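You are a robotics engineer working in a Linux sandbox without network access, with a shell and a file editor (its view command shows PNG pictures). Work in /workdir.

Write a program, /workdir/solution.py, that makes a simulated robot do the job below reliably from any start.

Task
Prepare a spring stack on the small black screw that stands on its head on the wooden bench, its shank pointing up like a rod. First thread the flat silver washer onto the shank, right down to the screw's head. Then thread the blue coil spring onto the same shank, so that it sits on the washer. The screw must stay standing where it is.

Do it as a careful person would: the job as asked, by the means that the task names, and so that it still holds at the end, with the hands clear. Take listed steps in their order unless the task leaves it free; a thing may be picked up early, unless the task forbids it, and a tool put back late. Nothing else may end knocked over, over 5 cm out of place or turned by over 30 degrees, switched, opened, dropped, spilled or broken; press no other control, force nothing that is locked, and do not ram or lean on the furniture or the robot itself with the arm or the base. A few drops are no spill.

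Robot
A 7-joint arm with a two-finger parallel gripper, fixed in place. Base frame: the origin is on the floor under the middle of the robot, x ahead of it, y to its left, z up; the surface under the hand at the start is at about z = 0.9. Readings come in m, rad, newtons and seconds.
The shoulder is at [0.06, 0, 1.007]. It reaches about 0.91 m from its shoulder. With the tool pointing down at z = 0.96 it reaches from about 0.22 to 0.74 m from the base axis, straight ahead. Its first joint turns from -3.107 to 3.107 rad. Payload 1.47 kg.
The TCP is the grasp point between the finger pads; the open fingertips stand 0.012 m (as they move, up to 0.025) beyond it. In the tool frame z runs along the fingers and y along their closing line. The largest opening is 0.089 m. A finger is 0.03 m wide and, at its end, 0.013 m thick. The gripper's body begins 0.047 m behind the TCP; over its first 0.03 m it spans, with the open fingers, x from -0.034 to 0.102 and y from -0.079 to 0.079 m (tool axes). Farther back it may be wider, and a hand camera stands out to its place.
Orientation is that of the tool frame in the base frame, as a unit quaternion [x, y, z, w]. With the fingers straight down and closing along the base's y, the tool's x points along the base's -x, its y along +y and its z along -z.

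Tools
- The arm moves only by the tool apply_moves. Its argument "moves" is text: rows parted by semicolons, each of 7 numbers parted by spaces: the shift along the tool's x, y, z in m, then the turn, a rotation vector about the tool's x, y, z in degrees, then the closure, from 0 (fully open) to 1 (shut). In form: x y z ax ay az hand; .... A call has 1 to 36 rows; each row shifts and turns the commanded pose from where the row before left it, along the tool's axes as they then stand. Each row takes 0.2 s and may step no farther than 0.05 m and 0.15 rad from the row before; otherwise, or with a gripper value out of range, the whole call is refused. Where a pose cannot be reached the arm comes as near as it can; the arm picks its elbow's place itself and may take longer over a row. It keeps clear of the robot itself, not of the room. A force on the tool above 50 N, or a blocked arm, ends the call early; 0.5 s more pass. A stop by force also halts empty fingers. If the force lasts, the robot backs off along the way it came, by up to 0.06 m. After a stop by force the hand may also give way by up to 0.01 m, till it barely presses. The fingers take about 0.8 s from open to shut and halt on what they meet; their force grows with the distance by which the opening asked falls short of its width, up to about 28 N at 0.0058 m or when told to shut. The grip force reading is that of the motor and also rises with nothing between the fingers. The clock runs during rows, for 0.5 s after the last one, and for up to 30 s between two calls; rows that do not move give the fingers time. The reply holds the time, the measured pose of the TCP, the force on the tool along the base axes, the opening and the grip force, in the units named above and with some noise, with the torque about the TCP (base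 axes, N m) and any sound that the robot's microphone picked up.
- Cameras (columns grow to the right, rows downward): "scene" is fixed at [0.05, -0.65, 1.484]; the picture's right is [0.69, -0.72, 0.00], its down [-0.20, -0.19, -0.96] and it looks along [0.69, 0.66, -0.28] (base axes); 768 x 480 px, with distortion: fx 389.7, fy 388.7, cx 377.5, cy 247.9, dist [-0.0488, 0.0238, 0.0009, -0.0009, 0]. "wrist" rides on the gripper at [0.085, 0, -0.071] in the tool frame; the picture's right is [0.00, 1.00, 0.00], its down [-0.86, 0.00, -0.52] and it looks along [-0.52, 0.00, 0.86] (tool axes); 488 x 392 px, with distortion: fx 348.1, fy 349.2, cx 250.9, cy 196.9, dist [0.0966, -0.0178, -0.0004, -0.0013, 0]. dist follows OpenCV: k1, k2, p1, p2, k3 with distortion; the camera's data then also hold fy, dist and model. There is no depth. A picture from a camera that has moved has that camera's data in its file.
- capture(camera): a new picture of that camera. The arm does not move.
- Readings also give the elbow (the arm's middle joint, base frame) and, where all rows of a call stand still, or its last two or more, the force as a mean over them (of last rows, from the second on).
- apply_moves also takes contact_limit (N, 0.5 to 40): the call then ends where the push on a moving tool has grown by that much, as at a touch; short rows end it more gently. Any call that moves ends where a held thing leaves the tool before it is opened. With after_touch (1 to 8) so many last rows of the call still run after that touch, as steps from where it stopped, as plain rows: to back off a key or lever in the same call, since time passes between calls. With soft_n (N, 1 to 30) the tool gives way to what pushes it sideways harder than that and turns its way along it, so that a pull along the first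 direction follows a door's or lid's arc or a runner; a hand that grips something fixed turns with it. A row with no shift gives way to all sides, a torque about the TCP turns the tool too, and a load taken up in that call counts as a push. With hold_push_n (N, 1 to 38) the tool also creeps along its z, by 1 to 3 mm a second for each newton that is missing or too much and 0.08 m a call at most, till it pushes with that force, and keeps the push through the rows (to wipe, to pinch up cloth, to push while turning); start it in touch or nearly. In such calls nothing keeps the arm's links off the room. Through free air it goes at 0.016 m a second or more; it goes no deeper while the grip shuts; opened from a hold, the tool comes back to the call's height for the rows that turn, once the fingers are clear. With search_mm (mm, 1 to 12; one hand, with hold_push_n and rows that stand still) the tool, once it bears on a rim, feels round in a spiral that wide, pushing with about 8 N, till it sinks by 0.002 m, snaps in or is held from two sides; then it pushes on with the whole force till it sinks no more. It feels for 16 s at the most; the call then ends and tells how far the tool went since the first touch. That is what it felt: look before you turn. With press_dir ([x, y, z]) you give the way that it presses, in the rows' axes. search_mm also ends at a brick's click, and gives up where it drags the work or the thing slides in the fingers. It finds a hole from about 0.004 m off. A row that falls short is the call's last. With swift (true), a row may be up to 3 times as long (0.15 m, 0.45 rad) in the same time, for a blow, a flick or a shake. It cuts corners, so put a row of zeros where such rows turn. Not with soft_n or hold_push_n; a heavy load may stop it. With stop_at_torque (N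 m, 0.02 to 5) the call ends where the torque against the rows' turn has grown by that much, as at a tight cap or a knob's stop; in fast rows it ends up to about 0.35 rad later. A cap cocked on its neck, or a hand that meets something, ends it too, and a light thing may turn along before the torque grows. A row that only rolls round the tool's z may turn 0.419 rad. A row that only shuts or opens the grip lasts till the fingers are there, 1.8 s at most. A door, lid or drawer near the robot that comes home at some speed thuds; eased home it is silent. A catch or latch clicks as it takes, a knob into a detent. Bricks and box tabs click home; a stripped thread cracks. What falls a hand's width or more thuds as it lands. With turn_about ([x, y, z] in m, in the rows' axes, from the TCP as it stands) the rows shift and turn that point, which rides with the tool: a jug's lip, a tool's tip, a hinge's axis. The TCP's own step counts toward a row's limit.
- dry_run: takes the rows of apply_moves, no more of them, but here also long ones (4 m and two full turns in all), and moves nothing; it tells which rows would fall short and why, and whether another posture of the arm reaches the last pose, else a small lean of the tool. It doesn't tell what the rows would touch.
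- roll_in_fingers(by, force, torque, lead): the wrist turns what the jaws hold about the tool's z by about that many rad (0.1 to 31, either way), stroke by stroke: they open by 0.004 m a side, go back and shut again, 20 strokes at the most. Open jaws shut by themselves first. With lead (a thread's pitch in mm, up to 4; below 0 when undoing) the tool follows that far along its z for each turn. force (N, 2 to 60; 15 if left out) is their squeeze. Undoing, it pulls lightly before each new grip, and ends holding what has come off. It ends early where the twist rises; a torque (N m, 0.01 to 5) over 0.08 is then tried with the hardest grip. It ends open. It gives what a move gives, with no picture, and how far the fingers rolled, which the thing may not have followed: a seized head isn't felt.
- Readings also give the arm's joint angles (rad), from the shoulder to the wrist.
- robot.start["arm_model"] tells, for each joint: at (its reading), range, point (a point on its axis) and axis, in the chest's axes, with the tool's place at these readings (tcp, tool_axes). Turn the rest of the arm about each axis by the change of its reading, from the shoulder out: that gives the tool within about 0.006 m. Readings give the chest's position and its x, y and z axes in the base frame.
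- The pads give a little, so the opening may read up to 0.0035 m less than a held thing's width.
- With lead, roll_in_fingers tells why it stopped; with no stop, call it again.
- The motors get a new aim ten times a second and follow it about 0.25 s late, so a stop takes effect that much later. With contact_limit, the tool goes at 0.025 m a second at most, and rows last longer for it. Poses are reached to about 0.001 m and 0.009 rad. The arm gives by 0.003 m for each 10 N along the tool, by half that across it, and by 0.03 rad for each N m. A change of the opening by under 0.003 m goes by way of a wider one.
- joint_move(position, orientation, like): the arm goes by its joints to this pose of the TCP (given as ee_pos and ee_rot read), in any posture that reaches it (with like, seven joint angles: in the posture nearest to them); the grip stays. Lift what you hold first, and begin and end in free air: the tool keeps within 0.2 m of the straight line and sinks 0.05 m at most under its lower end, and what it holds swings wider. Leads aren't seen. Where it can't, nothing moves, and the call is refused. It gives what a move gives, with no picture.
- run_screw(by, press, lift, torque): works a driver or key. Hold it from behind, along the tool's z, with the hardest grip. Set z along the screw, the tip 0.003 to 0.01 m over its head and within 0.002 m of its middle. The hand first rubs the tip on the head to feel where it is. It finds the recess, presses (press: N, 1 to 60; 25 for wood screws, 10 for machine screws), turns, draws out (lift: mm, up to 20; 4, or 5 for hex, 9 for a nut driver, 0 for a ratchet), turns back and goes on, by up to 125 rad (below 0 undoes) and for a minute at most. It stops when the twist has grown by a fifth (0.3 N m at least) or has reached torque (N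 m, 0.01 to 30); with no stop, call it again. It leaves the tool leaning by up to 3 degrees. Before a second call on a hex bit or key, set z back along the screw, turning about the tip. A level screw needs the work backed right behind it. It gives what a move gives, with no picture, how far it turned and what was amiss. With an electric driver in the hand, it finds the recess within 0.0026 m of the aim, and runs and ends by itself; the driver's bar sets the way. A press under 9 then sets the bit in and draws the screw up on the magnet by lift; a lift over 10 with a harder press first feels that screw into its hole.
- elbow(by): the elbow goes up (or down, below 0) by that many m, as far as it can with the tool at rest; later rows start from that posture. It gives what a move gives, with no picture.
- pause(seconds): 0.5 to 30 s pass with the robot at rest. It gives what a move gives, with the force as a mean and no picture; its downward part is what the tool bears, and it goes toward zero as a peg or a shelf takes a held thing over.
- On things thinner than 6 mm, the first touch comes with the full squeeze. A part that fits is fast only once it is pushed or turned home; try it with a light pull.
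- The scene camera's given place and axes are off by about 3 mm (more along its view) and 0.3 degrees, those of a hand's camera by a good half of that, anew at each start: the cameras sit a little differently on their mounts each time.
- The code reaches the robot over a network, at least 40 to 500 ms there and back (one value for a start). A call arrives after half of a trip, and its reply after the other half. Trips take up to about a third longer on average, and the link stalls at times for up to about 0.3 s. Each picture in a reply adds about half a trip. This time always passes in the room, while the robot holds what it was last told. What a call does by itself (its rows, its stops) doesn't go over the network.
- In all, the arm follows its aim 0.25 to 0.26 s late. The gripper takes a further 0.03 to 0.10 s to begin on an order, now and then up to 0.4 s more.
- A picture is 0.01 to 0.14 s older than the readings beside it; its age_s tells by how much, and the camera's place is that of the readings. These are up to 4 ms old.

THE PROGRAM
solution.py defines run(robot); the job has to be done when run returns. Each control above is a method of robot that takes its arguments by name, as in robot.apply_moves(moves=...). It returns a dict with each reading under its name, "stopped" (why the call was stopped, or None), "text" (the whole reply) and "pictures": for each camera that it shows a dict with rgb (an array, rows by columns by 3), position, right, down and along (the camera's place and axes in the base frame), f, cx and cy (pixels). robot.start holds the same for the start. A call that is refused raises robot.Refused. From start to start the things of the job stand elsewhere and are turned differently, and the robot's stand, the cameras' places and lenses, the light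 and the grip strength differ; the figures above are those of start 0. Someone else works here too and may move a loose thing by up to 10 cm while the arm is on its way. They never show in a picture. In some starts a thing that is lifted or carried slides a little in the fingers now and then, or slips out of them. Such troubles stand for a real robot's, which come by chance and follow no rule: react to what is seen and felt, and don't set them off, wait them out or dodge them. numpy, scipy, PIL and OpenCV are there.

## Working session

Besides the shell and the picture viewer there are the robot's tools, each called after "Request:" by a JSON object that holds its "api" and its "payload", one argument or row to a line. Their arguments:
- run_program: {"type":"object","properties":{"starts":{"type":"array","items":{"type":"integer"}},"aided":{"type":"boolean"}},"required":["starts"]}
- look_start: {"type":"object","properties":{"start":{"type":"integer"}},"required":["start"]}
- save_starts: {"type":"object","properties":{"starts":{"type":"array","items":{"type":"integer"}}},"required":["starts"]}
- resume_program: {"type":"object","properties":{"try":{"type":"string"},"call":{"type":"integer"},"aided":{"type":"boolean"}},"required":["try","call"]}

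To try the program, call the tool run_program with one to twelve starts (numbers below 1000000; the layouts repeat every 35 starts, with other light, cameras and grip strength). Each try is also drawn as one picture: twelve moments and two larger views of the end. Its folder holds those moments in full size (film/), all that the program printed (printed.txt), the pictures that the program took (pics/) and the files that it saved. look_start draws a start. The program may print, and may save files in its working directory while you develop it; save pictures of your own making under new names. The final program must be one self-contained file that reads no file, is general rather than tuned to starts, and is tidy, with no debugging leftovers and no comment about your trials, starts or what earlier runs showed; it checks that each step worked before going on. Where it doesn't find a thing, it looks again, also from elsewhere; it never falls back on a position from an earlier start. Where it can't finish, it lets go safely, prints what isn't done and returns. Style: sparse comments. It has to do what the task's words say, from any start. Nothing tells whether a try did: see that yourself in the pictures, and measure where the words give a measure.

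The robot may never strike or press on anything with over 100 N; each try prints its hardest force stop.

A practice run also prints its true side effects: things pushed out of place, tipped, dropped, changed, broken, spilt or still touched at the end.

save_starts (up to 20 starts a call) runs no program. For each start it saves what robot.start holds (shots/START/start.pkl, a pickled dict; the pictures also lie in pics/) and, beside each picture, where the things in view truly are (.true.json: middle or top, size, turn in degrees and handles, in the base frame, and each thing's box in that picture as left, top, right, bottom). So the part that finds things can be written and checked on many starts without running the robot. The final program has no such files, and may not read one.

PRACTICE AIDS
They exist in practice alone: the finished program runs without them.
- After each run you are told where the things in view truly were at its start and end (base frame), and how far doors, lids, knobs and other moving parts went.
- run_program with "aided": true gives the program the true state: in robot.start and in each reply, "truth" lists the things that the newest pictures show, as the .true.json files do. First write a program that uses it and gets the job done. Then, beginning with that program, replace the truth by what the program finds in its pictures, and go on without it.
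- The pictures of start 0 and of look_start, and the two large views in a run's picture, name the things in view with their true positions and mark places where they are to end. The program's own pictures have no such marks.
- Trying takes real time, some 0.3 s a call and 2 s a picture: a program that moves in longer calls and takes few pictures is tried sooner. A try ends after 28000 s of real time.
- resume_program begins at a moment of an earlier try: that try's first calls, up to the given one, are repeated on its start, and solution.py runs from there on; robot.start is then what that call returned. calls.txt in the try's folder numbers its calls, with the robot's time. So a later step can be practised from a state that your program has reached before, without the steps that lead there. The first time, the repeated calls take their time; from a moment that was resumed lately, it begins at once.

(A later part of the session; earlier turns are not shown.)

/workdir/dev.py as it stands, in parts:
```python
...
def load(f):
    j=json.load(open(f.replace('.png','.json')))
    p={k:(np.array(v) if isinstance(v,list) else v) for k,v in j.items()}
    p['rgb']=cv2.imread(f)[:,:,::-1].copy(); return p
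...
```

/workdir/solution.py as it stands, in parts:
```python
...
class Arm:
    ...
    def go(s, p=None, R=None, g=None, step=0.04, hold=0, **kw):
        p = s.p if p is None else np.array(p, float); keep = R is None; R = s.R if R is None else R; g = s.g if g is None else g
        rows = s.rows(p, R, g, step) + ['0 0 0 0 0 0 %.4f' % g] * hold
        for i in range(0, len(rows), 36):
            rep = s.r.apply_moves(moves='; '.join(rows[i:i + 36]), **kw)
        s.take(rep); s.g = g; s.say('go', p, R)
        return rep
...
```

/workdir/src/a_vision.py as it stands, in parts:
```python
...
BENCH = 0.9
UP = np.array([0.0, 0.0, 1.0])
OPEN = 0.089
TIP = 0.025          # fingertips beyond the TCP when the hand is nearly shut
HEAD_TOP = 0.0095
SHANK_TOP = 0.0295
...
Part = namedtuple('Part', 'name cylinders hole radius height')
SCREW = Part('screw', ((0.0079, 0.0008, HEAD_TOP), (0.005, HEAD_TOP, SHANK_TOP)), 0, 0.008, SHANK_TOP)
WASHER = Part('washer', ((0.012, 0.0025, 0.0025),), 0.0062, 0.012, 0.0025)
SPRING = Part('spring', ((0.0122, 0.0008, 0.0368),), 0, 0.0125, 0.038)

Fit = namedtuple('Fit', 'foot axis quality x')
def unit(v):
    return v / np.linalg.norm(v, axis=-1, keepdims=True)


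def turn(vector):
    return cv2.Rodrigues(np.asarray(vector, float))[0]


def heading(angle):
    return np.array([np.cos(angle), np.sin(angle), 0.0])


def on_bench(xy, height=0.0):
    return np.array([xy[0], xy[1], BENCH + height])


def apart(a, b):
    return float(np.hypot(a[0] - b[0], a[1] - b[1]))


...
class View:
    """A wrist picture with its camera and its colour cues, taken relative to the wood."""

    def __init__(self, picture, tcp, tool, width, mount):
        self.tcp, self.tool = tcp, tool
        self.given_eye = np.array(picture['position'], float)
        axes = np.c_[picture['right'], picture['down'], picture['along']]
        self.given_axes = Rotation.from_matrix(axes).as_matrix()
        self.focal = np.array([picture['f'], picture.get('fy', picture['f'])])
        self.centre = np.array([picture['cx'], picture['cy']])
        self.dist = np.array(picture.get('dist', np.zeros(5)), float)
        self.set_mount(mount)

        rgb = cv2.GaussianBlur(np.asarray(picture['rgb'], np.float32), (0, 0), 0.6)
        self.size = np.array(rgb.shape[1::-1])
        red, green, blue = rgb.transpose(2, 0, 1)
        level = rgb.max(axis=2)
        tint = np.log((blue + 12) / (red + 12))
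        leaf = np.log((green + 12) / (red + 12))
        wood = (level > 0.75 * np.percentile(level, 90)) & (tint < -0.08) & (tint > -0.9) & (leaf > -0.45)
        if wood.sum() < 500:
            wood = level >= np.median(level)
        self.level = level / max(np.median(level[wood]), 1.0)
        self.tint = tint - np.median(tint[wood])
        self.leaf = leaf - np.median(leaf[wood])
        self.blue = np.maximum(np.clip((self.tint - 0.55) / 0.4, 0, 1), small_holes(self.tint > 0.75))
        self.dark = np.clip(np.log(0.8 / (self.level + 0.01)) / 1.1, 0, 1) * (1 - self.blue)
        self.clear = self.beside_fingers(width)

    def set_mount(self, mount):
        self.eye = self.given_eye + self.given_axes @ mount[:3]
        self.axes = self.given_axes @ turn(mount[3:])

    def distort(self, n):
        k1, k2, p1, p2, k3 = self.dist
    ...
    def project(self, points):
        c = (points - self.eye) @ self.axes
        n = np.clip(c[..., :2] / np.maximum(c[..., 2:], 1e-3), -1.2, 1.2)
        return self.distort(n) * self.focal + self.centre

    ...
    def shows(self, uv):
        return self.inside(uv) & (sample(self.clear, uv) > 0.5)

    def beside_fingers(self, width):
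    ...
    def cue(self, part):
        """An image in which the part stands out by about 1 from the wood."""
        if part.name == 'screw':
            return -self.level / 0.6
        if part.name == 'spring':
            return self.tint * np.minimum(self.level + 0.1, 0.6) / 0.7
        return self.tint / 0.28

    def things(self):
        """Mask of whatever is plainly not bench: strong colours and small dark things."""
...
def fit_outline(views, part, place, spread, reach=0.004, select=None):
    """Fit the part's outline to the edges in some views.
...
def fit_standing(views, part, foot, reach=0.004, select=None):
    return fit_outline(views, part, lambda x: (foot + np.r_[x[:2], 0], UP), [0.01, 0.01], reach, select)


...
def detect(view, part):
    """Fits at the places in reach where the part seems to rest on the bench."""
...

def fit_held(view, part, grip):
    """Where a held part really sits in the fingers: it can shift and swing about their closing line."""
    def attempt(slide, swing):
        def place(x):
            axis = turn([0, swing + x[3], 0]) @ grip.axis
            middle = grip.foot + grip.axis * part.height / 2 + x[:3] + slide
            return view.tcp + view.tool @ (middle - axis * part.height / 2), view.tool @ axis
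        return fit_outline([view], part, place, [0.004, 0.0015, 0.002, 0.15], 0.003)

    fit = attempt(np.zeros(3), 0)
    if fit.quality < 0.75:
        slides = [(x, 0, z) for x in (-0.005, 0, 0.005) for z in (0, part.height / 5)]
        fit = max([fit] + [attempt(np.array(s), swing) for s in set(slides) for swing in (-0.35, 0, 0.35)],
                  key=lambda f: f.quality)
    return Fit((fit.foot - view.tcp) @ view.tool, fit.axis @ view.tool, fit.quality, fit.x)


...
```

View /workdir/v/a.png

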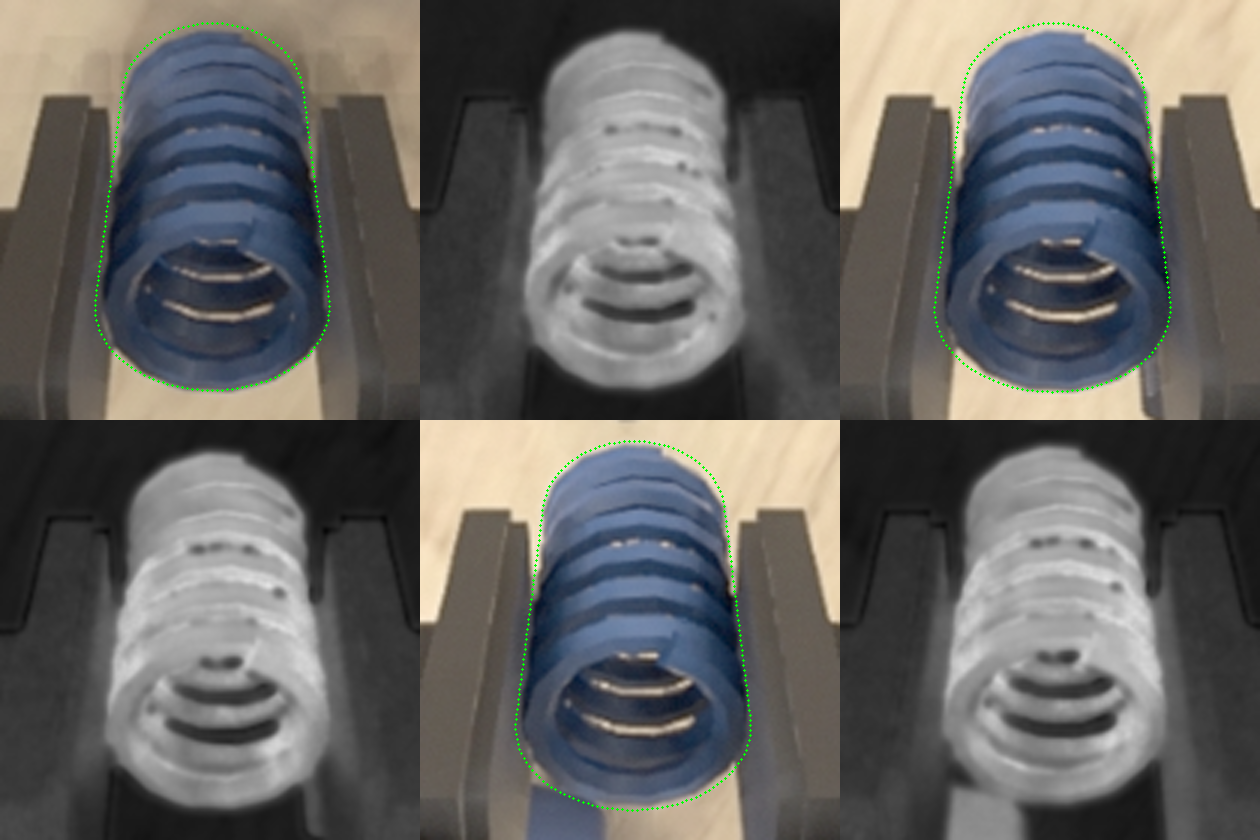

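```bash
cd /workdir && cp src/a_vision.py src/a_vision_v0.bak && python - <<'E'
import re
s=open('src/a_vision.py').read()
s=s.replace("def __init__(self, picture, tcp, tool, width, mount):","def __init__(self, picture, tcp, tool, width):")
s=s.replace("""        self.given_eye = np.array(picture['position'], float)
        axes = np.c_[picture['right'], picture['down'], picture['along']]
        self.given_axes = Rotation.from_matrix(axes).as_matrix()
""","""        self.eye = np.array(picture['position'], float)
        self.axes = Rotation.from_matrix(np.c_[picture['right'], picture['down'], picture['along']]).as_matrix()
""")
s=s.replace("        self.set_mount(mount)\n","")
s=s.replace("""    def set_mount(self, mount):
        self.eye = self.given_eye + self.given_axes @ mount[:3]
        self.axes = self.given_axes @ turn(mount[3:])

""","")
s=s.replace("        self.clear = self.beside_fingers(width)\n","        self.clear = self.beside_fingers(width)\n        self.clutter = self.things()\n")
s=s.replace("return self.tint * np.minimum(self.level + 0.1, 0.6) / 0.7","return np.minimum(self.tint, 1.1)")
s=s.replace("((0.0122, 0.0008, 0.0368),)","((0.0119, 0.0012, 0.0368),)")
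s=s[:s.index("def fit_held")]
s=s.replace("""WASHER = Part(""","""SHANK = Part('screw', ((0.005, 0.012, SHANK_TOP),), 0, 0.012, SHANK_TOP)
WASHER = Part(""")
s+='''def fit_held(view, part, grip):
    """Where a held part sits, in the tool's frame: it can shift, and swing about the closing line."""
    def attempt(slide, swing):
        def place(x):
            axis = turn([0, swing + x[3], 0]) @ grip.axis
            middle = grip.foot + grip.axis * part.height / 2 + x[:3] + slide
            return view.tcp + view.tool @ (middle - axis * part.height / 2), view.tool @ axis
        return fit_outline([view], part, place, [0.004, 0.002, 0.003, 0.15], 0.003)

    fit = attempt(np.zeros(3), 0)
    if fit.quality < 0.6:
        fit = max([fit] + [attempt(np.array([x, 0, 0]), swing) for x in (-0.005, 0, 0.005) for swing in (-0.3, 0, 0.3)],
                  key=lambda f: f.quality)
    return Fit((fit.foot - view.tcp) @ view.tool, fit.axis @ view.tool, fit.quality, fit.x)
'''
open('src/a_vision.py','w').write(s)
E
cat > src/b_arm.py <<'E'
def frame(yaw, lean=0.0):
    """Tool axes with the fingers down; a lean tips them away from the camera's side."""
    return turn([0, 0, yaw]) @ turn([0, -lean, 0]) @ np.diag([-1.0, 1.0, -1.0])


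def azimuth(point):
    return np.arctan2(point[1], point[0])


def twist(point, yaw):
    """The hand's yaw relative to the arm, between -2 pi and 0, where the wrist's stops lie."""
    return -((azimuth(point) - yaw) % (2 * np.pi))


def rotation_between(a, b):
    return Rotation.from_matrix(a.T @ b).as_rotvec()


class Arm:
    """Moves the tool to poses of the base frame, keeping track of the pose that it is aiming at."""

    def __init__(self, robot):
        self.robot = robot
        model = robot.start['arm_model']
        self.home = np.array(model['at'])
        self.limits = np.array(model['range'])
        self.joint_axes = unit(np.array(model['axis']))
        self.joint_points = np.array(model['point']) + robot.start['chest position']
        self.home_tcp = np.array(model['tcp']) + robot.start['chest position']
        self.home_tool = Rotation.from_matrix(np.array(model['tool_axes']).T).as_matrix()
        self.read(robot.start)
        self.aim, self.aim_tool = self.tcp, self.tool
        self.yaw, self.lean, self.opening = 0.0, 0.0, OPEN

    def read(self, reply):
        self.tcp = np.array(reply['ee_pos'], float)
        self.tool = Rotation.from_quat(reply['ee_rot']).as_matrix()
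        self.width = reply['width']

    def forward(self, angles):
        rotation, shift, axes, points = np.eye(3), np.zeros(3), [], []
        for axis, point, angle in zip(self.joint_axes, self.joint_points, angles - self.home):
            axes.append(rotation @ axis)
            points.append(rotation @ point + shift)
            step = turn(axis * angle)
            shift = shift + rotation @ (point - step @ point)
            rotation = rotation @ step
        tcp = rotation @ self.home_tcp + shift
        return tcp, rotation @ self.home_tool, np.vstack([np.cross(axes, tcp - points).T, np.transpose(axes)])

    def posture(self, position, yaw, lean=0.0):
        """Joint angles for a pose with the elbow up and not quite straight, or None."""
        angles = np.array([azimuth(position), 0.5, 0, 1.3, 0, 1.34, -twist(position, yaw) - np.pi])
        free = [0, 1, 3, 4, 5, 6]
        for _ in range(30):
            tcp, tool, jacobian = self.forward(angles)
            error = np.r_[position - tcp, tool @ rotation_between(tool, frame(yaw, lean))]
            if np.linalg.norm(error) < 1e-4:
                inside = (angles > self.limits[:, 0] + 0.08) & (angles < self.limits[:, 1] - 0.08)
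                return angles if inside.all() and angles[3] > 0.3 else None
            j = jacobian[:, free]
            angles[free] += np.clip(np.linalg.solve(j.T @ j + 1e-4 * np.eye(6), j.T @ error), -0.3, 0.3)
        return None

    def within_reach(self, position, yaw, lean=0.0):
        """The position, drawn toward the base as far as it has to be."""
        position = np.array(position, float)
        while np.hypot(*position[:2]) > 0.5 and self.posture(position, yaw, lean) is None:
            position -= 0.005 * heading(azimuth(position))
        return position

    def jump(self, position, yaw):
        orientation = Rotation.from_matrix(frame(yaw)).as_quat()
        self.read(self.robot.joint_move(position=list(position), orientation=list(orientation),
                                        like=list(self.posture(position, yaw))))
        self.aim, self.aim_tool, self.yaw, self.lean = self.tcp, self.tool, yaw, 0.0

    def row(self, shift=(0, 0, 0), rotation=(0, 0, 0)):
        closure = np.clip(1 - self.opening / OPEN, 0, 1)
        return ' '.join('%.5f' % v for v in (*shift, *np.degrees(rotation), closure))

    def send(self, rows, **options):
        """Run rows, then let the readings correct the aim. True if nothing stopped them."""
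        for first in range(0, len(rows), 36):
            reply = self.robot.apply_moves(moves='; '.join(rows[first:first + 36]), **options)
            if reply['stopped']:
                break
        self.read(reply)
        offset, rotation = self.tcp - self.aim, rotation_between(self.aim_tool, self.tool)
        lost = np.linalg.norm(offset[:2]) > 0.003 or np.linalg.norm(rotation) > 0.03
        gain = 1.0 if lost else 0.25
        self.aim = self.aim + offset * [gain, gain, 1.0 if reply['stopped'] or abs(offset[2]) > 0.002 else gain]
        self.aim_tool = self.aim_tool @ turn(gain * rotation)
        if lost:
            self.yaw = np.arctan2(-self.tool[0, 1], self.tool[1, 1])
            self.lean = np.arctan2(self.tool[:, 2] @ heading(self.yaw), -self.tool[2, 2])
        return not reply['stopped']

    def move(self, position, yaw=None, lean=None, step=0.04, **options):
        """Go along a straight line, turning the wrist the way round that keeps it off its stops."""
        start, position = self.aim, np.array(position, float)
        twists = twist(start, self.yaw), twist(position, self.yaw if yaw is None else yaw)
        leans = self.lean, self.lean if lean is None else lean
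        swing = abs(twists[1] - twists[0]) + abs(leans[1] - leans[0]) + 1.3 * abs(azimuth(position) - azimuth(start))
        count = int(max(np.linalg.norm(position - start) / step, swing / 0.11)) + 1
        rows = []
        for t in np.arange(1, count + 1) / count:
            point = start + t * (position - start)
            self.yaw = azimuth(point) + twists[0] + t * (twists[1] - twists[0])
            self.lean = leans[0] + t * (leans[1] - leans[0])
            tool = frame(self.yaw, self.lean)
            rows.append(self.row((point - self.aim) @ self.aim_tool, rotation_between(self.aim_tool, tool)))
            self.aim, self.aim_tool = point, tool
        return self.send(rows, **options)

    def lower(self, z, step=0.001):
        """Go straight down to a height. False if a touch came first."""
        return self.move([self.aim[0], self.aim[1], z], step=step, contact_limit=2)

    def rise(self, z, step=0.02):
        """Go up to a height, straight at first and then inward if the reach demands it."""
        for level in (min(z, self.aim[2] + 0.05), z):
            if level > self.aim[2] + 0.002:
                goal = self.within_reach([self.aim[0], self.aim[1], level], self.yaw, self.lean)
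                if not self.move(goal, step=step):
                    return False
        return True

    def grip(self, opening, steps=1, rest=2, **options):
        rows = []
        for self.opening in np.linspace(self.opening, opening, steps + 1)[1:]:
            rows.append(self.row())
        self.send(rows + [self.row()] * rest, **options)
E
cat > src/c_job.py <<'E'
TRAVEL = BENCH + 0.14
SPREAD = 0.038       # opening around a part
SQUEEZE = 0.016      # opening asked for while holding one
SEATS = {WASHER: HEAD_TOP, SPRING: HEAD_TOP + WASHER.height}


class Unfinished(Exception):
    pass


def hand_points(opening, margin):
    """Points on the outside of the fingers and under the gripper's body, in the tool's frame."""
    points = []
    for z in np.arange(TIP + margin / 2, -0.047, -0.007):
        outer = opening / 2 + 0.013 + 0.4 * max(TIP - z, 0) + margin
        half = 0.015 + margin
        edge = [(x, outer) for x in np.linspace(-half, half, 7)]
        edge += [(x, y) for x in (-half, 0, half) for y in np.linspace(opening / 2 + 0.002, outer, 4)]
        points += [(x, side * y, z) for x, y in edge for side in (-1, 1)]
    points += [(x, y, -0.047 + margin / 3) for x in np.linspace(-0.034 - margin, 0.102 + margin, 12)
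               for y in np.linspace(-0.079 - margin, 0.079 + margin, 13)]
    return np.array(points)


class Job:
    def __init__(self, robot):
        self.robot = robot
        self.arm = Arm(robot)
        self.views = []
        self.hints = {SCREW: [], WASHER: [], SPRING: []}
        self.screw = None
        self.stacked = []
        self.held = None
        self.grip = None

    def look(self, search=True):
        """Take a wrist picture, and note where loose parts seem to be."""
        picture = self.robot.capture(camera='wrist')['pictures']['wrist']
        view = View(picture, self.arm.tcp, self.arm.tool, self.arm.width)
        self.views.append(view)
        for part, hints in self.hints.items():
            if search and part is not self.held and part not in self.stacked and not (part is SCREW and self.stacked):
                fits = detect(view, part)
                older = [hint for hint in hints if all(apart(hint.foot, fit.foot) > 0.02 for fit in fits)]
                hints[:] = sorted(fits + older, key=lambda fit: -fit.quality)
        return view

    def clutter(self, points, ignoring=None):
        """For each point: 0 if some picture looks through it to bare bench, 1 if taken, little if unseen."""
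        points = np.maximum(points, [-9, -9, BENCH + 0.002])
        seen = np.zeros(len(points), bool)
        free = seen.copy()
        for view in self.views[:6] + self.views[6:][-12:]:
            uv = view.project(points)
            shown = view.shows(uv)
            column, row = np.rint(uv[shown]).astype(int).T
            free[shown] |= ~view.clutter[row, column]
            seen |= shown
        cost = np.where(free, 0, np.where(seen, 1, 0.01))
        for part, hints in self.hints.items():
            for hint in hints:
                if hint.quality > 0.75 and (ignoring is None or apart(hint.foot, ignoring) > 0.02):
                    near = np.linalg.norm(points[:, :2] - hint.foot[:2], axis=1) < 0.014
                    cost[near & (points[:, 2] < BENCH + part.height + 0.003)] = 1
        return cost

    def stance(self, foot, height, leans=(0.0,)):
        """The yaw and lean at which the hand, at this height over a spot, has most room and can see it."""
        tcp = on_bench(foot, height)
        shells = [(hand_points(SPREAD, margin), weight) for margin, weight in ((0.002, 3), (0.008, 0.8), (0.018, 0.2))]
        sight = np.array([(0.085 * t, y, height - t * (height + 0.1)) for t in np.linspace(0.25, 0.8, 12)
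                          for y in (-0.01, 0, 0.01)])
        options = []
        for lean in leans:
            for angle in np.linspace(-0.6, 0.6 - 2 * np.pi, 33):
                yaw = azimuth(foot) + angle
                tool = frame(yaw, lean)
                cost = 0.1 * (1 - np.cos(angle)) + 2 * abs(lean) + 0.01 * abs(angle - twist(self.arm.aim, self.arm.yaw))
                for points, weight in shells + [(sight, 1)]:
                    count = self.clutter(tcp + points @ tool.T, foot).sum()
                    cost += weight * (min(count, 2) / 2 + count / 60)
                options.append((cost, yaw, lean))
        for cost, yaw, lean in sorted(options):
            if all(self.arm.posture(tcp + lift * UP, yaw, lean) is not None for lift in (0, 0.04)):
                trace('stance', cost, twist(foot, yaw), lean)
                return yaw, lean
        return None

    def fly(self, position, yaw, lean=0.0):
        """Take the empty hand to a pose, passing over everything on the bench."""
        arm = self.arm
        position = arm.within_reach(position, yaw, lean)
        if apart(arm.aim, position) > 0.02 or abs(twist(position, yaw) - twist(arm.aim, arm.yaw)) > 0.1:
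            arm.rise(TRAVEL)
            arm.move(arm.within_reach([*position[:2], max(position[2], TRAVEL)], yaw, lean), yaw, lean)
        if np.linalg.norm(arm.aim - position) > 0.002:
            arm.move(position, yaw, lean, step=0.02)

    def vantages(self, last):
        """Poses from which to search: first about a part's last place, then over the whole bench."""
        if last is not None:
            for angle in (-0.6, -2.2):
                yield on_bench(last, 0.24), azimuth(last) + angle
        for radius, angle in ((0.47, -0.6), (0.32, -1.2), (0.62, -1.9)):
            for bearing in (0.0, 0.45, 0.9, -0.45):
                yield on_bench(radius * heading(bearing), 0.32), bearing + angle

    def survey(self):
        poses = list(self.vantages(None))[:3]
        self.arm.jump(*poses[0])
        self.arm.opening = SPREAD
        self.look()
        for pose in poses[1:]:
            self.fly(*pose)
            self.look()

    def locate(self, part, last=None):
        """The part's foot on the bench, confirmed from close by."""
        vantages = self.vantages(last)
        hints = self.hints[part]
        for _ in range(30):
            if not hints:
                pose = next(vantages, None)
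                if pose is None:
                    break
                self.fly(*pose)
                self.look()
                continue
            spot = hints.pop(0).foot
            yaw, _ = self.stance(spot, TIP + 0.005) or (azimuth(spot) - 0.6, 0)
            self.fly(on_bench(spot, TRAVEL - BENCH), yaw)
            self.look()
            for hint in hints:
                if apart(hint.foot, spot) < 0.02 and hint.quality > 0.75:
                    return hint.foot
            hints[:] = [hint for hint in hints if apart(hint.foot, spot) > 0.02]
        raise Unfinished('the %s was not found' % part.name)

    def holding(self):
        return 0.0205 < self.arm.width < 0.027

    def pick(self, part, foot):
        """Grasp a part that rests on the bench. False if it has gone or the grasp failed."""
        arm = self.arm
        height = TIP if part is WASHER else 0.034
        stance = self.stance(foot, height, (0.0,) if part is WASHER else (0.0, 0.12, 0.24))
        if stance is None:
            raise Unfinished('the %s is out of reach' % part.name)
        self.fly(on_bench(foot, TIP + part.height + 0.03), *stance)
        for gap in (0.01, None):
            fit = fit_standing([self.look(gap is not None)], part, foot, 0.006)
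            trace('pick', part.name, fit.foot, fit.quality)
            if fit.quality < 0.5 or apart(fit.foot, foot) > 0.01:
                return False
            foot = fit.foot
            if gap:
                arm.move(on_bench(foot, TIP + part.height + gap), step=0.01)
        arm.move([*foot[:2], arm.aim[2]])
        if part is WASHER:
            # It is thin, so the fingertips have to bear on the bench while they close.
            arm.lower(BENCH + height + 0.003, 0.003)
            if arm.lower(BENCH + height - 0.006, 0.0007) or arm.tcp[2] > BENCH + height + 0.004:
                return False
            arm.grip(SPREAD, hold_push_n=3)
            arm.grip(SQUEEZE, 6, hold_push_n=3)
        else:
            if not arm.lower(BENCH + height, 0.004):
                return False
            arm.grip(SQUEEZE, 6)
        trace('grasp', arm.tcp, arm.width)
        if not self.holding():
            return False
        self.held, self.hints[part] = part, []
        self.grip = Fit((foot - arm.tcp) @ arm.tool, UP @ frame(arm.yaw, arm.lean), 1.0, None)
        self.check_grip(self.look(False))
        return True

    def check_grip(self, view):
        fit = fit_held(view, self.held, self.grip)
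        eye = (view.eye - view.tcp) @ view.tool
        foot = eye + (fit.foot - eye) * (self.grip.foot[2] - eye[2]) / (fit.foot[2] - eye[2])
        trace('held', fit.foot, foot, np.arctan2(fit.axis[0], -fit.axis[2]), fit.quality)
        if fit.quality > 0.4:
            self.grip = Fit(foot, self.grip.axis, fit.quality, None)

    def hand_for(self, point, yaw=None):
        """The TCP that puts the held part's foot at a point."""
        return point - frame(self.arm.yaw if yaw is None else yaw, self.arm.lean) @ self.grip.foot

    def carry(self, point, yaw):
        arm = self.arm
        level = TRAVEL - 0.02
        goal = self.hand_for(point, yaw)
        return (arm.rise(level, 0.012)
                and arm.move(arm.within_reach([*goal[:2], level], yaw, arm.lean), yaw, step=0.025)
                and arm.move(goal, step=0.012))

    def fit_screw(self, view):
        if not self.stacked:
            return fit_standing([view], SCREW, self.screw, 0.006)

        def above_washer(view, uv, normal, in_hole):
            base = view.project(self.screw + 0.012 * UP)
            return (normal @ unit(view.project(self.screw + SHANK_TOP * UP) - base) > -0.3)
        return fit_standing([view], SHANK, self.screw, 0.005, above_washer)

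    def thread(self, part):
        """Lower the held part over the shank to its seat and let go. False if it didn't get there."""
        arm = self.arm
        seat = SEATS[part]
        yaw, _ = self.stance(self.screw, seat + self.grip.foot[2], (arm.lean,))
        if not self.carry(on_bench(self.screw, SHANK_TOP + 0.03), yaw):
            return False
        for _ in range(4):
            view = self.look(False)
            self.check_grip(view)
            fit = self.fit_screw(view)
            trace('screw', fit.foot, fit.quality)
            if fit.quality < 0.5:
                return False
            self.screw = fit.foot
            arm.move(self.hand_for(on_bench(self.screw, SHANK_TOP + 0.008)), step=0.006)
            self.check_grip(self.look(False))
            arm.move(self.hand_for(on_bench(self.screw, SHANK_TOP + 0.003)), step=0.003)
            trace('off', arm.tcp + arm.tool @ self.grip.foot - self.screw)
            free = arm.lower(self.hand_for(on_bench(self.screw, SHANK_TOP - 0.005))[2], 0.0008)
            trace('in', free, arm.tcp + arm.tool @ self.grip.foot - self.screw)
            if free:
                arm.lower(self.hand_for(on_bench(self.screw, seat - 0.004))[2], 0.0008)
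            depth = (arm.tcp + arm.tool @ self.grip.foot)[2] - BENCH
            trace('seat', arm.tcp + arm.tool @ self.grip.foot - self.screw)
            if not self.holding():
                return False
            if depth < seat + 0.004:
                self.release()
                return True
            arm.move(self.hand_for(on_bench(self.screw, SHANK_TOP + 0.03)), step=0.006)
        return False

    def release(self):
        self.arm.grip(SPREAD, 6)
        self.held = None
        self.arm.rise(self.arm.aim[2] + 0.05, 0.008)

    def is_seated(self, part):
        view = self.look(False)
        fit = fit_standing([view], part, self.screw + SEATS[part] * UP, 0.005)
        trace('seated', part.name, fit.foot - self.screw, fit.quality)
        return fit.quality > 0.4 and apart(fit.foot, self.screw) < 0.006

    def stack(self, part):
        last = None
        for _ in range(6):
            last = self.locate(part, last)
            if self.pick(part, last) and self.thread(part) and self.is_seated(part):
                self.stacked.append(part)
                return
            trace('retry', part.name)
            if self.held and self.holding():
                raise Unfinished('still holding')
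            self.held = None
            self.hints[part] = [hint for hint in self.hints[part] if apart(hint.foot, last) > 0.02]
            self.arm.grip(SPREAD, 3)
            self.arm.rise(TRAVEL)
        raise Unfinished('the %s is not on the screw' % part.name)

    def work(self):
        self.survey()
        self.screw = self.locate(SCREW)
        self.stack(WASHER)
        self.stack(SPRING)


def run(robot):
    job = Job(robot)
    try:
        job.work()
        print('The washer and the spring are on the screw.')
    except (Unfinished, robot.Refused) as reason:
        print('Not done:', reason)
    job.arm.rise(TRAVEL + 0.04)
E
cat > src/z_dev.py <<'E'
import pickle as _pk
_T = []
def _fmt(v):
    if isinstance(v, np.ndarray): return str(np.round(v * 1e3, 1).tolist())
    if isinstance(v, (float, np.floating)): return '%.4f' % v
    return str(v)
def trace(*a):
    _T.append(' '.join(_fmt(v) for v in a))
class _Spy:
    def __init__(s, r): s.r = r; s.start = r.start; s.Refused = r.Refused; s.log = []; s.last = r.start; s.n = 0; s.pics = 0; s.moves = []
    def __getattr__(s, name):
        def f(**kw):
            rep = getattr(s.r, name)(**kw); s.n += 1
            if name == 'capture':
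                s.log.append((len(_T), rep, s.last)); trace('  pic', len(s.log) - 1, 'call', s.n, 't', s.last['clock'], np.array(s.last['ee_pos']),
                    *[(t['name'][:6], t['centre'], t['tilt']) for t in rep.get('truth', []) if t['name'] in ('washer', 'cap screw', 'die spring') and len(s.log) > 3])
            else:
                s.last = {k: v for k, v in rep.items() if k != 'pictures'}; s.moves.append((name, kw, s.last))
                if rep['stopped']: trace('  STOP call', s.n, rep['stopped'][:90], np.array(rep['ee_pos']), rep['force'], rep['width'])
            return rep
        return f
_run = run
def run(robot):
    spy = _Spy(robot)
    try:
        _run(spy)
    finally:
        open('trace.txt', 'w').write('\n'.join(_T) + '\n')
        _pk.dump(spy.log, open('log.pkl', 'wb')); _pk.dump(spy.moves, open('moves.pkl', 'wb'))
        print('t', spy.last['clock'], 'retries', sum(t.startswith('retry') for t in _T))
E
cat > build.py <<'E'
import sys,re
parts=[open(f'src/{n}.py').read().rstrip('\n') for n in ('a_vision','b_arm','c_job')]
s='\n\n\n'.join(parts)+'\n'
if 'final' in sys.argv:
    s=''.join(l for l in s.splitlines(True) if not l.strip().startswith('trace('))
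else:
    s+='\n\n'+open('src/z_dev.py').read()
open('solution.py','w').write(s)
E
python build.py && python - <<'E'
import pickle,time
from solution import *
class R: start=pickle.load(open('shots/0/start.pkl','rb'))
a=Arm(R)
print(a.limits)
for z in (0.925,0.96,0.98,1.0,1.04,1.14):
  for lean in (0,0.12,0.24):
    t=time.time();p=a.within_reach([0.9,0,z],-0.6,lean);print(z,lean,p[0].round(3),a.posture(p,-0.6,lean).round(2),round(time.time()-t,2))
for r in (0.25,0.3,0.33):print(a.posture(np.array([r,0,0.93]),-.6),a.posture(np.array([r,0,1.22]),-.6))
E
```

```text
[[-3.05433  3.05433]
 [-2.02458  2.05949]
 [-3.05433  3.05433]
 [-0.05236  3.15905]
 [-3.05433  3.05433]
 [-1.65806  3.10669]
 [-3.05433  3.05433]]
0.925 0 0.76 [ 0.    1.02  0.    0.61  0.    1.51 -2.54] 0.78
0.925 0.12 0.785 [ 0.02  1.02  0.    0.64 -0.07  1.39 -2.51] 0.66
0.925 0.24 0.815 [ 0.04  1.15  0.    0.43 -0.15  1.36 -2.48] 0.44
0.96 0 0.75 [ 0.    0.97  0.    0.6   0.    1.57 -2.54] 0.82
0.96 0.12 0.78 [ 0.02  1.08  0.    0.43 -0.07  1.54 -2.52] 0.76
0.96 0.24 0.805 [ 0.04  1.05  0.    0.51 -0.15  1.38 -2.48] 0.56
0.98 0 0.745 [ 0.    0.98  0.    0.53  0.    1.64 -2.54] 0.88
0.98 0.12 0.77 [ 0.02  0.95  0.    0.6  -0.07  1.49 -2.52] 0.75
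0.98 0.24 0.8 [ 0.05  1.07  0.    0.43 -0.14  1.45 -2.49] 0.58
1.0 0 0.735 [ 0.    0.9   0.    0.61  0.    1.63 -2.54] 0.95
1.0 0.12 0.765 [ 0.02  0.96  0.    0.52 -0.07  1.56 -2.52] 0.75
1.0 0.24 0.79 [ 0.05  0.94  0.    0.59 -0.15  1.41 -2.49] 0.57
1.04 0 0.72 [ 0.    0.88  0.    0.52  0.    1.74 -2.54] 1.05
1.04 0.12 0.745 [ 0.03  0.84  0.    0.62 -0.07  1.58 -2.52] 0.96
1.04 0.24 0.775 [ 0.05  0.89  0.    0.57 -0.14  1.49 -2.5 ] 0.74
1.14 0 0.66 [ 0.    0.69  0.    0.54  0.    1.91 -2.54] 1.33
1.14 0.12 0.69 [ 0.03  0.7   0.    0.56 -0.07  1.79 -2.53] 1.22
1.14 0.24 0.72 [ 0.06  0.71  0.    0.58 -0.15  1.66 -2.51] 1.06
[ 9.68654010e-04 -1.09792607e+00  0.00000000e+00  2.92045423e+00
  1.19896624e-04  1.31913404e+00 -2.54069714e+00] [ 1.07845680e-03 -7.66970725e-01  0.00000000e+00  1.91034489e+00
  8.25377730e-05  1.99828722e+00 -2.54060959e+00]
[ 7.91388188e-04 -8.29710944e-01  0.00000000e+00  2.81386575e+00
  1.14271438e-04  1.15750669e+00 -2.54088413e+00] [ 8.76835669e-04 -6.29005673e-01  0.00000000e+00  1.84353512e+00
  8.17123338e-05  1.92713222e+00 -2.54081814e+00]
[ 7.17402071e-04 -6.87669917e-01  0.00000000e+00  2.73962006e+00
  1.11901574e-04  1.08971132e+00 -2.54096382e+00] [ 7.92713459e-04 -5.42688099e-01  0.00000000e+00  1.79156955e+00
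  8.13251654e-05  1.89277924e+00 -2.54090677e+00]
```

```bash
cd /workdir && python - <<'E'
import pickle,time,json
from solution import *
from base import Kin
np.set_printoptions(precision=3,suppress=True)
for s in range(35):
    class R: start=pickle.load(open(f'shots/{s}/start.pkl','rb'))
    a=Arm(R)
    T={t['name']:np.array(t['centre']) for t in json.load(open(f'shots/{s}/pics/000_scene.true.json'))['things']}
    out=[]
    for n,z in (('washer',.925),('cap screw',.985),('die spring',.934)):
        if n not in T: continue
        c=T[n];az=azimuth(c);p=a.within_reach([*(heading(az)*0.82)[:2],z],az-.6);out.append((round(np.hypot(*c[:2]),3).item(),round(np.hypot(*p[:2]),3).item()))
    print(s,R.start['chest position'],a.joint_points[0],out)
print(R.start['arm_model'])
E
```

```text
0 [0.0, -0.0002, 1.0069] [ 0.06  -0.     1.007] [(0.592, 0.755), (0.616, 0.74), (0.526, 0.755)]
1 [-0.0, -0.0, 1.0071] [0.06  0.    1.007] [(0.722, 0.755), (0.707, 0.74), (0.517, 0.76)]
2 [-0.0001, -0.0001, 1.007] [ 0.06  -0.     1.007] [(0.661, 0.75), (0.596, 0.74), (0.694, 0.75)]
3 [0.0001, -0.0001, 1.0071] [ 0.06  -0.     1.007] [(0.77, 0.76), (0.743, 0.74), (0.72, 0.76)]
4 [-0.0, -0.0001, 1.007] [ 0.06  -0.     1.007] [(0.593, 0.755), (0.52, 0.735), (0.47, 0.76)]
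5 [0.0001, 0.0001, 1.007] [0.06  0.    1.007] [(0.674, 0.755), (0.705, 0.74), (0.573, 0.755)]
6 [-0.0001, -0.0001, 1.007] [ 0.06  -0.     1.007] [(0.635, 0.75), (0.597, 0.74), (0.668, 0.755)]
7 [0.0, 0.0001, 1.007] [0.06  0.    1.007] [(0.711, 0.755), (0.604, 0.74), (0.497, 0.76)]
8 [0.0001, 0.0001, 1.007] [0.06  0.    1.007] [(0.665, 0.755), (0.634, 0.74), (0.689, 0.76)]
9 [0.0001, 0.0001, 1.0069] [0.06  0.    1.007] [(0.68, 0.755), (0.689, 0.74), (0.794, 0.76)]
10 [0.0001, -0.0, 1.0072] [0.06  0.    1.007] [(0.642, 0.745), (0.588, 0.73), (0.581, 0.76)]
11 [0.0001, -0.0, 1.0069] [0.06  0.    1.007] [(0.655, 0.755), (0.632, 0.74), (0.522, 0.76)]
12 [0.0001, 0.0, 1.0069] [0.06  0.    1.007] [(0.677, 0.76), (0.656, 0.74), (0.749, 0.755)]
13 [0.0, -0.0001, 1.007] [ 0.06  -0.     1.007] [(0.732, 0.745), (0.703, 0.735), (0.681, 0.75)]
14 [-0.0, -0.0001, 1.0069] [ 0.06  -0.     1.007] [(0.636, 0.76), (0.646, 0.74), (0.57, 0.755)]
15 [0.0001, -0.0001, 1.007] [ 0.06  -0.     1.007] [(0.632, 0.75), (0.609, 0.735), (0.395, 0.755)]
16 [0.0, 0.0, 1.007] [0.06  0.    1.007] [(0.621, 0.755), (0.562, 0.74), (0.52, 0.76)]
17 [0.0, -0.0, 1.0069] [0.06  0.    1.007] [(0.678, 0.755), (0.617, 0.74), (0.536, 0.755)]
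18 [-0.0001, -0.0, 1.007] [0.06  0.    1.007] [(0.695, 0.755), (0.607, 0.74), (0.705, 0.755)]
19 [0.0001, 0.0001, 1.0069] [0.06  0.    1.007] [(0.704, 0.755), (0.599, 0.74), (0.546, 0.76)]
20 [-0.0, -0.0, 1.0071] [0.06  0.    1.007] [(0.554, 0.755), (0.549, 0.74), (0.57, 0.76)]
21 [0.0001, 0.0, 1.0069] [0.06  0.    1.007] [(0.674, 0.755), (0.596, 0.74), (0.594, 0.755)]
22 [-0.0001, -0.0002, 1.007] [ 0.06  -0.     1.007] [(0.645, 0.75), (0.507, 0.735), (0.368, 0.755)]
23 [0.0001, -0.0001, 1.0069] [ 0.06  -0.     1.007] [(0.631, 0.75), (0.677, 0.74), (0.347, 0.755)]
24 [0.0001, 0.0001, 1.0071] [0.06  0.    1.007] [(0.593, 0.76), (0.618, 0.74), (0.53, 0.76)]
25 [-0.0, -0.0002, 1.0071] [ 0.06  -0.     1.007] [(0.608, 0.76), (0.645, 0.74), (0.389, 0.75)]
26 [0.0001, 0.0, 1.0071] [0.06  0.    1.007] [(0.604, 0.76), (0.585, 0.74), (0.487, 0.76)]
27 [-0.0, -0.0, 1.0069] [0.06  0.    1.007] [(0.619, 0.755), (0.578, 0.735), (0.645, 0.76)]
28 [0.0001, 0.0, 1.007] [0.06  0.    1.007] [(0.589, 0.76), (0.581, 0.74), (0.553, 0.76)]
29 [0.0001, 0.0, 1.0072] [0.06  0.    1.007] [(0.541, 0.75), (0.527, 0.735), (0.331, 0.76)]
30 [0.0, -0.0001, 1.007] [ 0.06  -0.     1.007] [(0.733, 0.76), (0.681, 0.74), (0.546, 0.755)]
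31 [0.0001, -0.0001, 1.007] [ 0.06  -0.     1.007] [(0.678, 0.75), (0.62, 0.74), (0.606, 0.755)]
32 [0.0002, -0.0001, 1.0072] [ 0.06  -0.     1.007] [(0.587, 0.75), (0.605, 0.74), (0.537, 0.755)]
33 [-0.0001, -0.0003, 1.007] [ 0.06  -0.     1.007] [(0.674, 0.755), (0.595, 0.74), (0.361, 0.76)]
34 [-0.0002, 0.0001, 1.0072] [0.06  0.    1.007] [(0.737, 0.755), (0.577, 0.74), (0.548, 0.76)]
{'at': [-0.62553, -0.42586, 0.10821, 1.86104, 0.04503, 1.70414, 2.62044], 'range': [[-3.05433, 3.05433], [-2.02458, 2.05949], [-3.05433, 3.05433], [-0.05236, 3.15905], [-3.05433, 3.05433], [-1.65806, 3.10669], [-3.05433, 3.05433]], 'point': [[0.06, 0.0, 0.0], [0.06, 0.0, 0.0], [-0.0381, 0.0709, 0.2668], [0.0037, 0.0476, 0.2884], [0.291, -0.1132, 0.4106], [0.291, -0.1132, 0.4106], [0.3569, -0.151, 0.3136]], 'axis': [[0.0, 0.0, 1.0], [0.5855, 0.8106, 0.0], [-0.3349, 0.2419, 0.9107], [0.5024, 0.8635, -0.0446], [0.8597, -0.4933, 0.1329], [0.4977, 0.8673, 0.0001], [0.0, 0.0001, -1.0]], 'slides': [False, False, False, False, False, False, False], 'tcp': [0.3569, -0.151, 0.1638], 'tool_axes': [[-1.0, -0.0002, 0.0], [-0.0002, 1.0, 0.0001], [0.0, 0.0001, -1.0]]}
```

```bash
cd /workdir && python - <<'E'
s=open('src/b_arm.py').read()
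s=s.replace("""def azimuth(point):
    return np.arctan2(point[1], point[0])
""","""def azimuth(point):
    return np.arctan2(point[1] - SHOULDER[1], point[0] - SHOULDER[0])
""")
a=s.index("        self.home = ");b=s.index("        self.read(robot.start)")
s=s[:a]+"""        joints = np.array(model['point'])
        self.span = np.linalg.norm(joints[3] - joints[1]) + np.linalg.norm(joints[5] - joints[3])
        hand = np.array(model['tool_axes']) @ (model['tcp'] - joints[5])
        self.hand_length, self.hand_offset = hand[2], np.hypot(hand[0], hand[1])
"""+s[b:]
a=s.index("    def forward");b=s.index("    def row(")
s=s[:a]+'''    def slack(self, position, yaw, lean=0.0):
        """How far the arm is from full stretch in a pose."""
        x, y, z = (position - SHOULDER) @ frame(yaw, lean)
        return self.span - np.hypot(np.hypot(x, y) - self.hand_offset, z - self.hand_length)

    def within_reach(self, position, yaw, lean=0.0):
        """The position, drawn toward the base as far as it has to be."""
        position = np.array(position, float)
        while self.slack(position, yaw, lean) < SLACK and apart(position, SHOULDER) > 0.3:
            position -= 0.001 * heading(azimuth(position))
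        return position

    def jump(self, position, yaw):
        """Go to a pose by the joints, so that the elbow ends up on top."""
        posture = [azimuth(position), -0.1, 0, 1.4, 0, 1.5, -twist(position, yaw) - np.pi]
        orientation = Rotation.from_matrix(frame(yaw)).as_quat()
        self.read(self.robot.joint_move(position=list(position), orientation=list(orientation), like=posture))
        self.aim, self.aim_tool, self.yaw, self.lean = self.tcp, self.tool, yaw, 0.0

'''+s[b:]
s="SHOULDER = np.array([0.06, 0.0, 1.007])\nSLACK = 0.004\n\n\n"+s
open('src/b_arm.py','w').write(s)
s=open('src/c_job.py').read()
s=s.replace("if all(self.arm.posture(tcp + lift * UP, yaw, lean) is not None for lift in (0, 0.04)):","if self.arm.slack(tcp + 0.035 * UP, yaw, lean) > SLACK:")
open('src/c_job.py','w').write(s)
E
python build.py && python - <<'E'
import pickle,time
from solution import *
class R: start=pickle.load(open('shots/0/start.pkl','rb'))
a=Arm(R);print(a.span,a.hand_length,a.hand_offset)
for z in (0.925,0.96,1.0):
  print([a.within_reach([0.9,0,z],-0.6,lean)[0].round(3) for lean in (0,0.12,0.24)])
E
```

```text
0.6488790761459071 0.24680014 0.07594926783509108
[np.float64(0.759), np.float64(0.785), np.float64(0.81)]
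[np.float64(0.749), np.float64(0.775), np.float64(0.801)]
[np.float64(0.734), np.float64(0.762), np.float64(0.789)]
```

Request:
{"api": "run_program", "payload": {
  "starts": [0,1],
  "aided": true
}}

```text
start 0: the program ran to its end; ended at 126 s after 65 calls; force stops 0; side effects: none; picture: runs/007_start0/film.png
truly, at the start (base frame, m): washer middle [0.52, 0.284, 0.901], turned 135.0 degrees; cap screw middle [0.598, 0.149, 0.915], turned 33.0 degrees; die spring middle [0.499, 0.166, 0.919], turned 138.0 degrees; red shop rag middle [0.318, 0.346, 0.903]
truly, at the end (base frame, m): washer middle [0.598, 0.149, 0.911], turned -60.0 degrees; cap screw middle [0.598, 0.149, 0.915], turned 33.0 degrees; die spring middle [0.598, 0.149, 0.931], turned 124.0 degrees; o-ring middle [0.716, 0.207, 0.902], turned -135.0 degrees; cracked rusty washer middle [0.706, 0.02, 0.905], turned -95.0 degrees; blue parts bin middle [0.695, -0.012, 0.93], turned -45.0 degrees; left finishing bench drawer middle [0.577, 0.123, 0.778], slid to 0.0 (shut 0.0, open 0.415); inspection stamp middle [0.785, 0.389, 0.934], turned -45.0 degrees; felt oil dauber middle [0.863, 0.311, 0.943], turned -135.0 degrees; blue ink pad middle [0.7, 0.474, 0.906], turned -45.0 degrees; red shop rag middle [0.318, 0.346, 0.903]; felt oil pad middle [0.94, 0.234, 0.91], turned -135.0 degrees; green parts bin middle [0.822, -0.139, 0.93], turned -45.0 degrees; paint brush middle [0.921, 0.002, 0.908], turned -42.0 degrees
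truly, parts that move: left finishing bench drawer slides from 0 (shut) to 415 (open) mm: 0 at the start, 0 to 0 on the way, 0 at the end
The washer and the spring are on the screw.
t 126.1 retries 0

start 1: the program ran to its end; ended at 326 s after 143 calls; force stops 0; side effects: none; picture: runs/007_start1/film.png
truly, at the start (base frame, m): washer middle [0.654, 0.305, 0.901], turned -157.0 degrees; cap screw middle [0.66, 0.254, 0.915], turned -153.0 degrees; die spring middle [0.511, 0.08, 0.919], turned 170.0 degrees; red shop rag middle [0.318, 0.346, 0.903]
truly, at the end (base frame, m): washer middle [0.438, 0.425, 0.901], turned -138.0 degrees; die spring middle [0.511, 0.08, 0.919], turned 170.0 degrees; red shop rag middle [0.327, 0.345, 0.902]; route card middle [0.544, 0.601, 0.901], turned -41.0 degrees; blue ink pad middle [0.7, 0.474, 0.906], turned -45.0 degrees; inspection stamp middle [0.785, 0.389, 0.934], turned -45.0 degrees
Not done: the washer is not on the screw
t 326.0 retries 6
```

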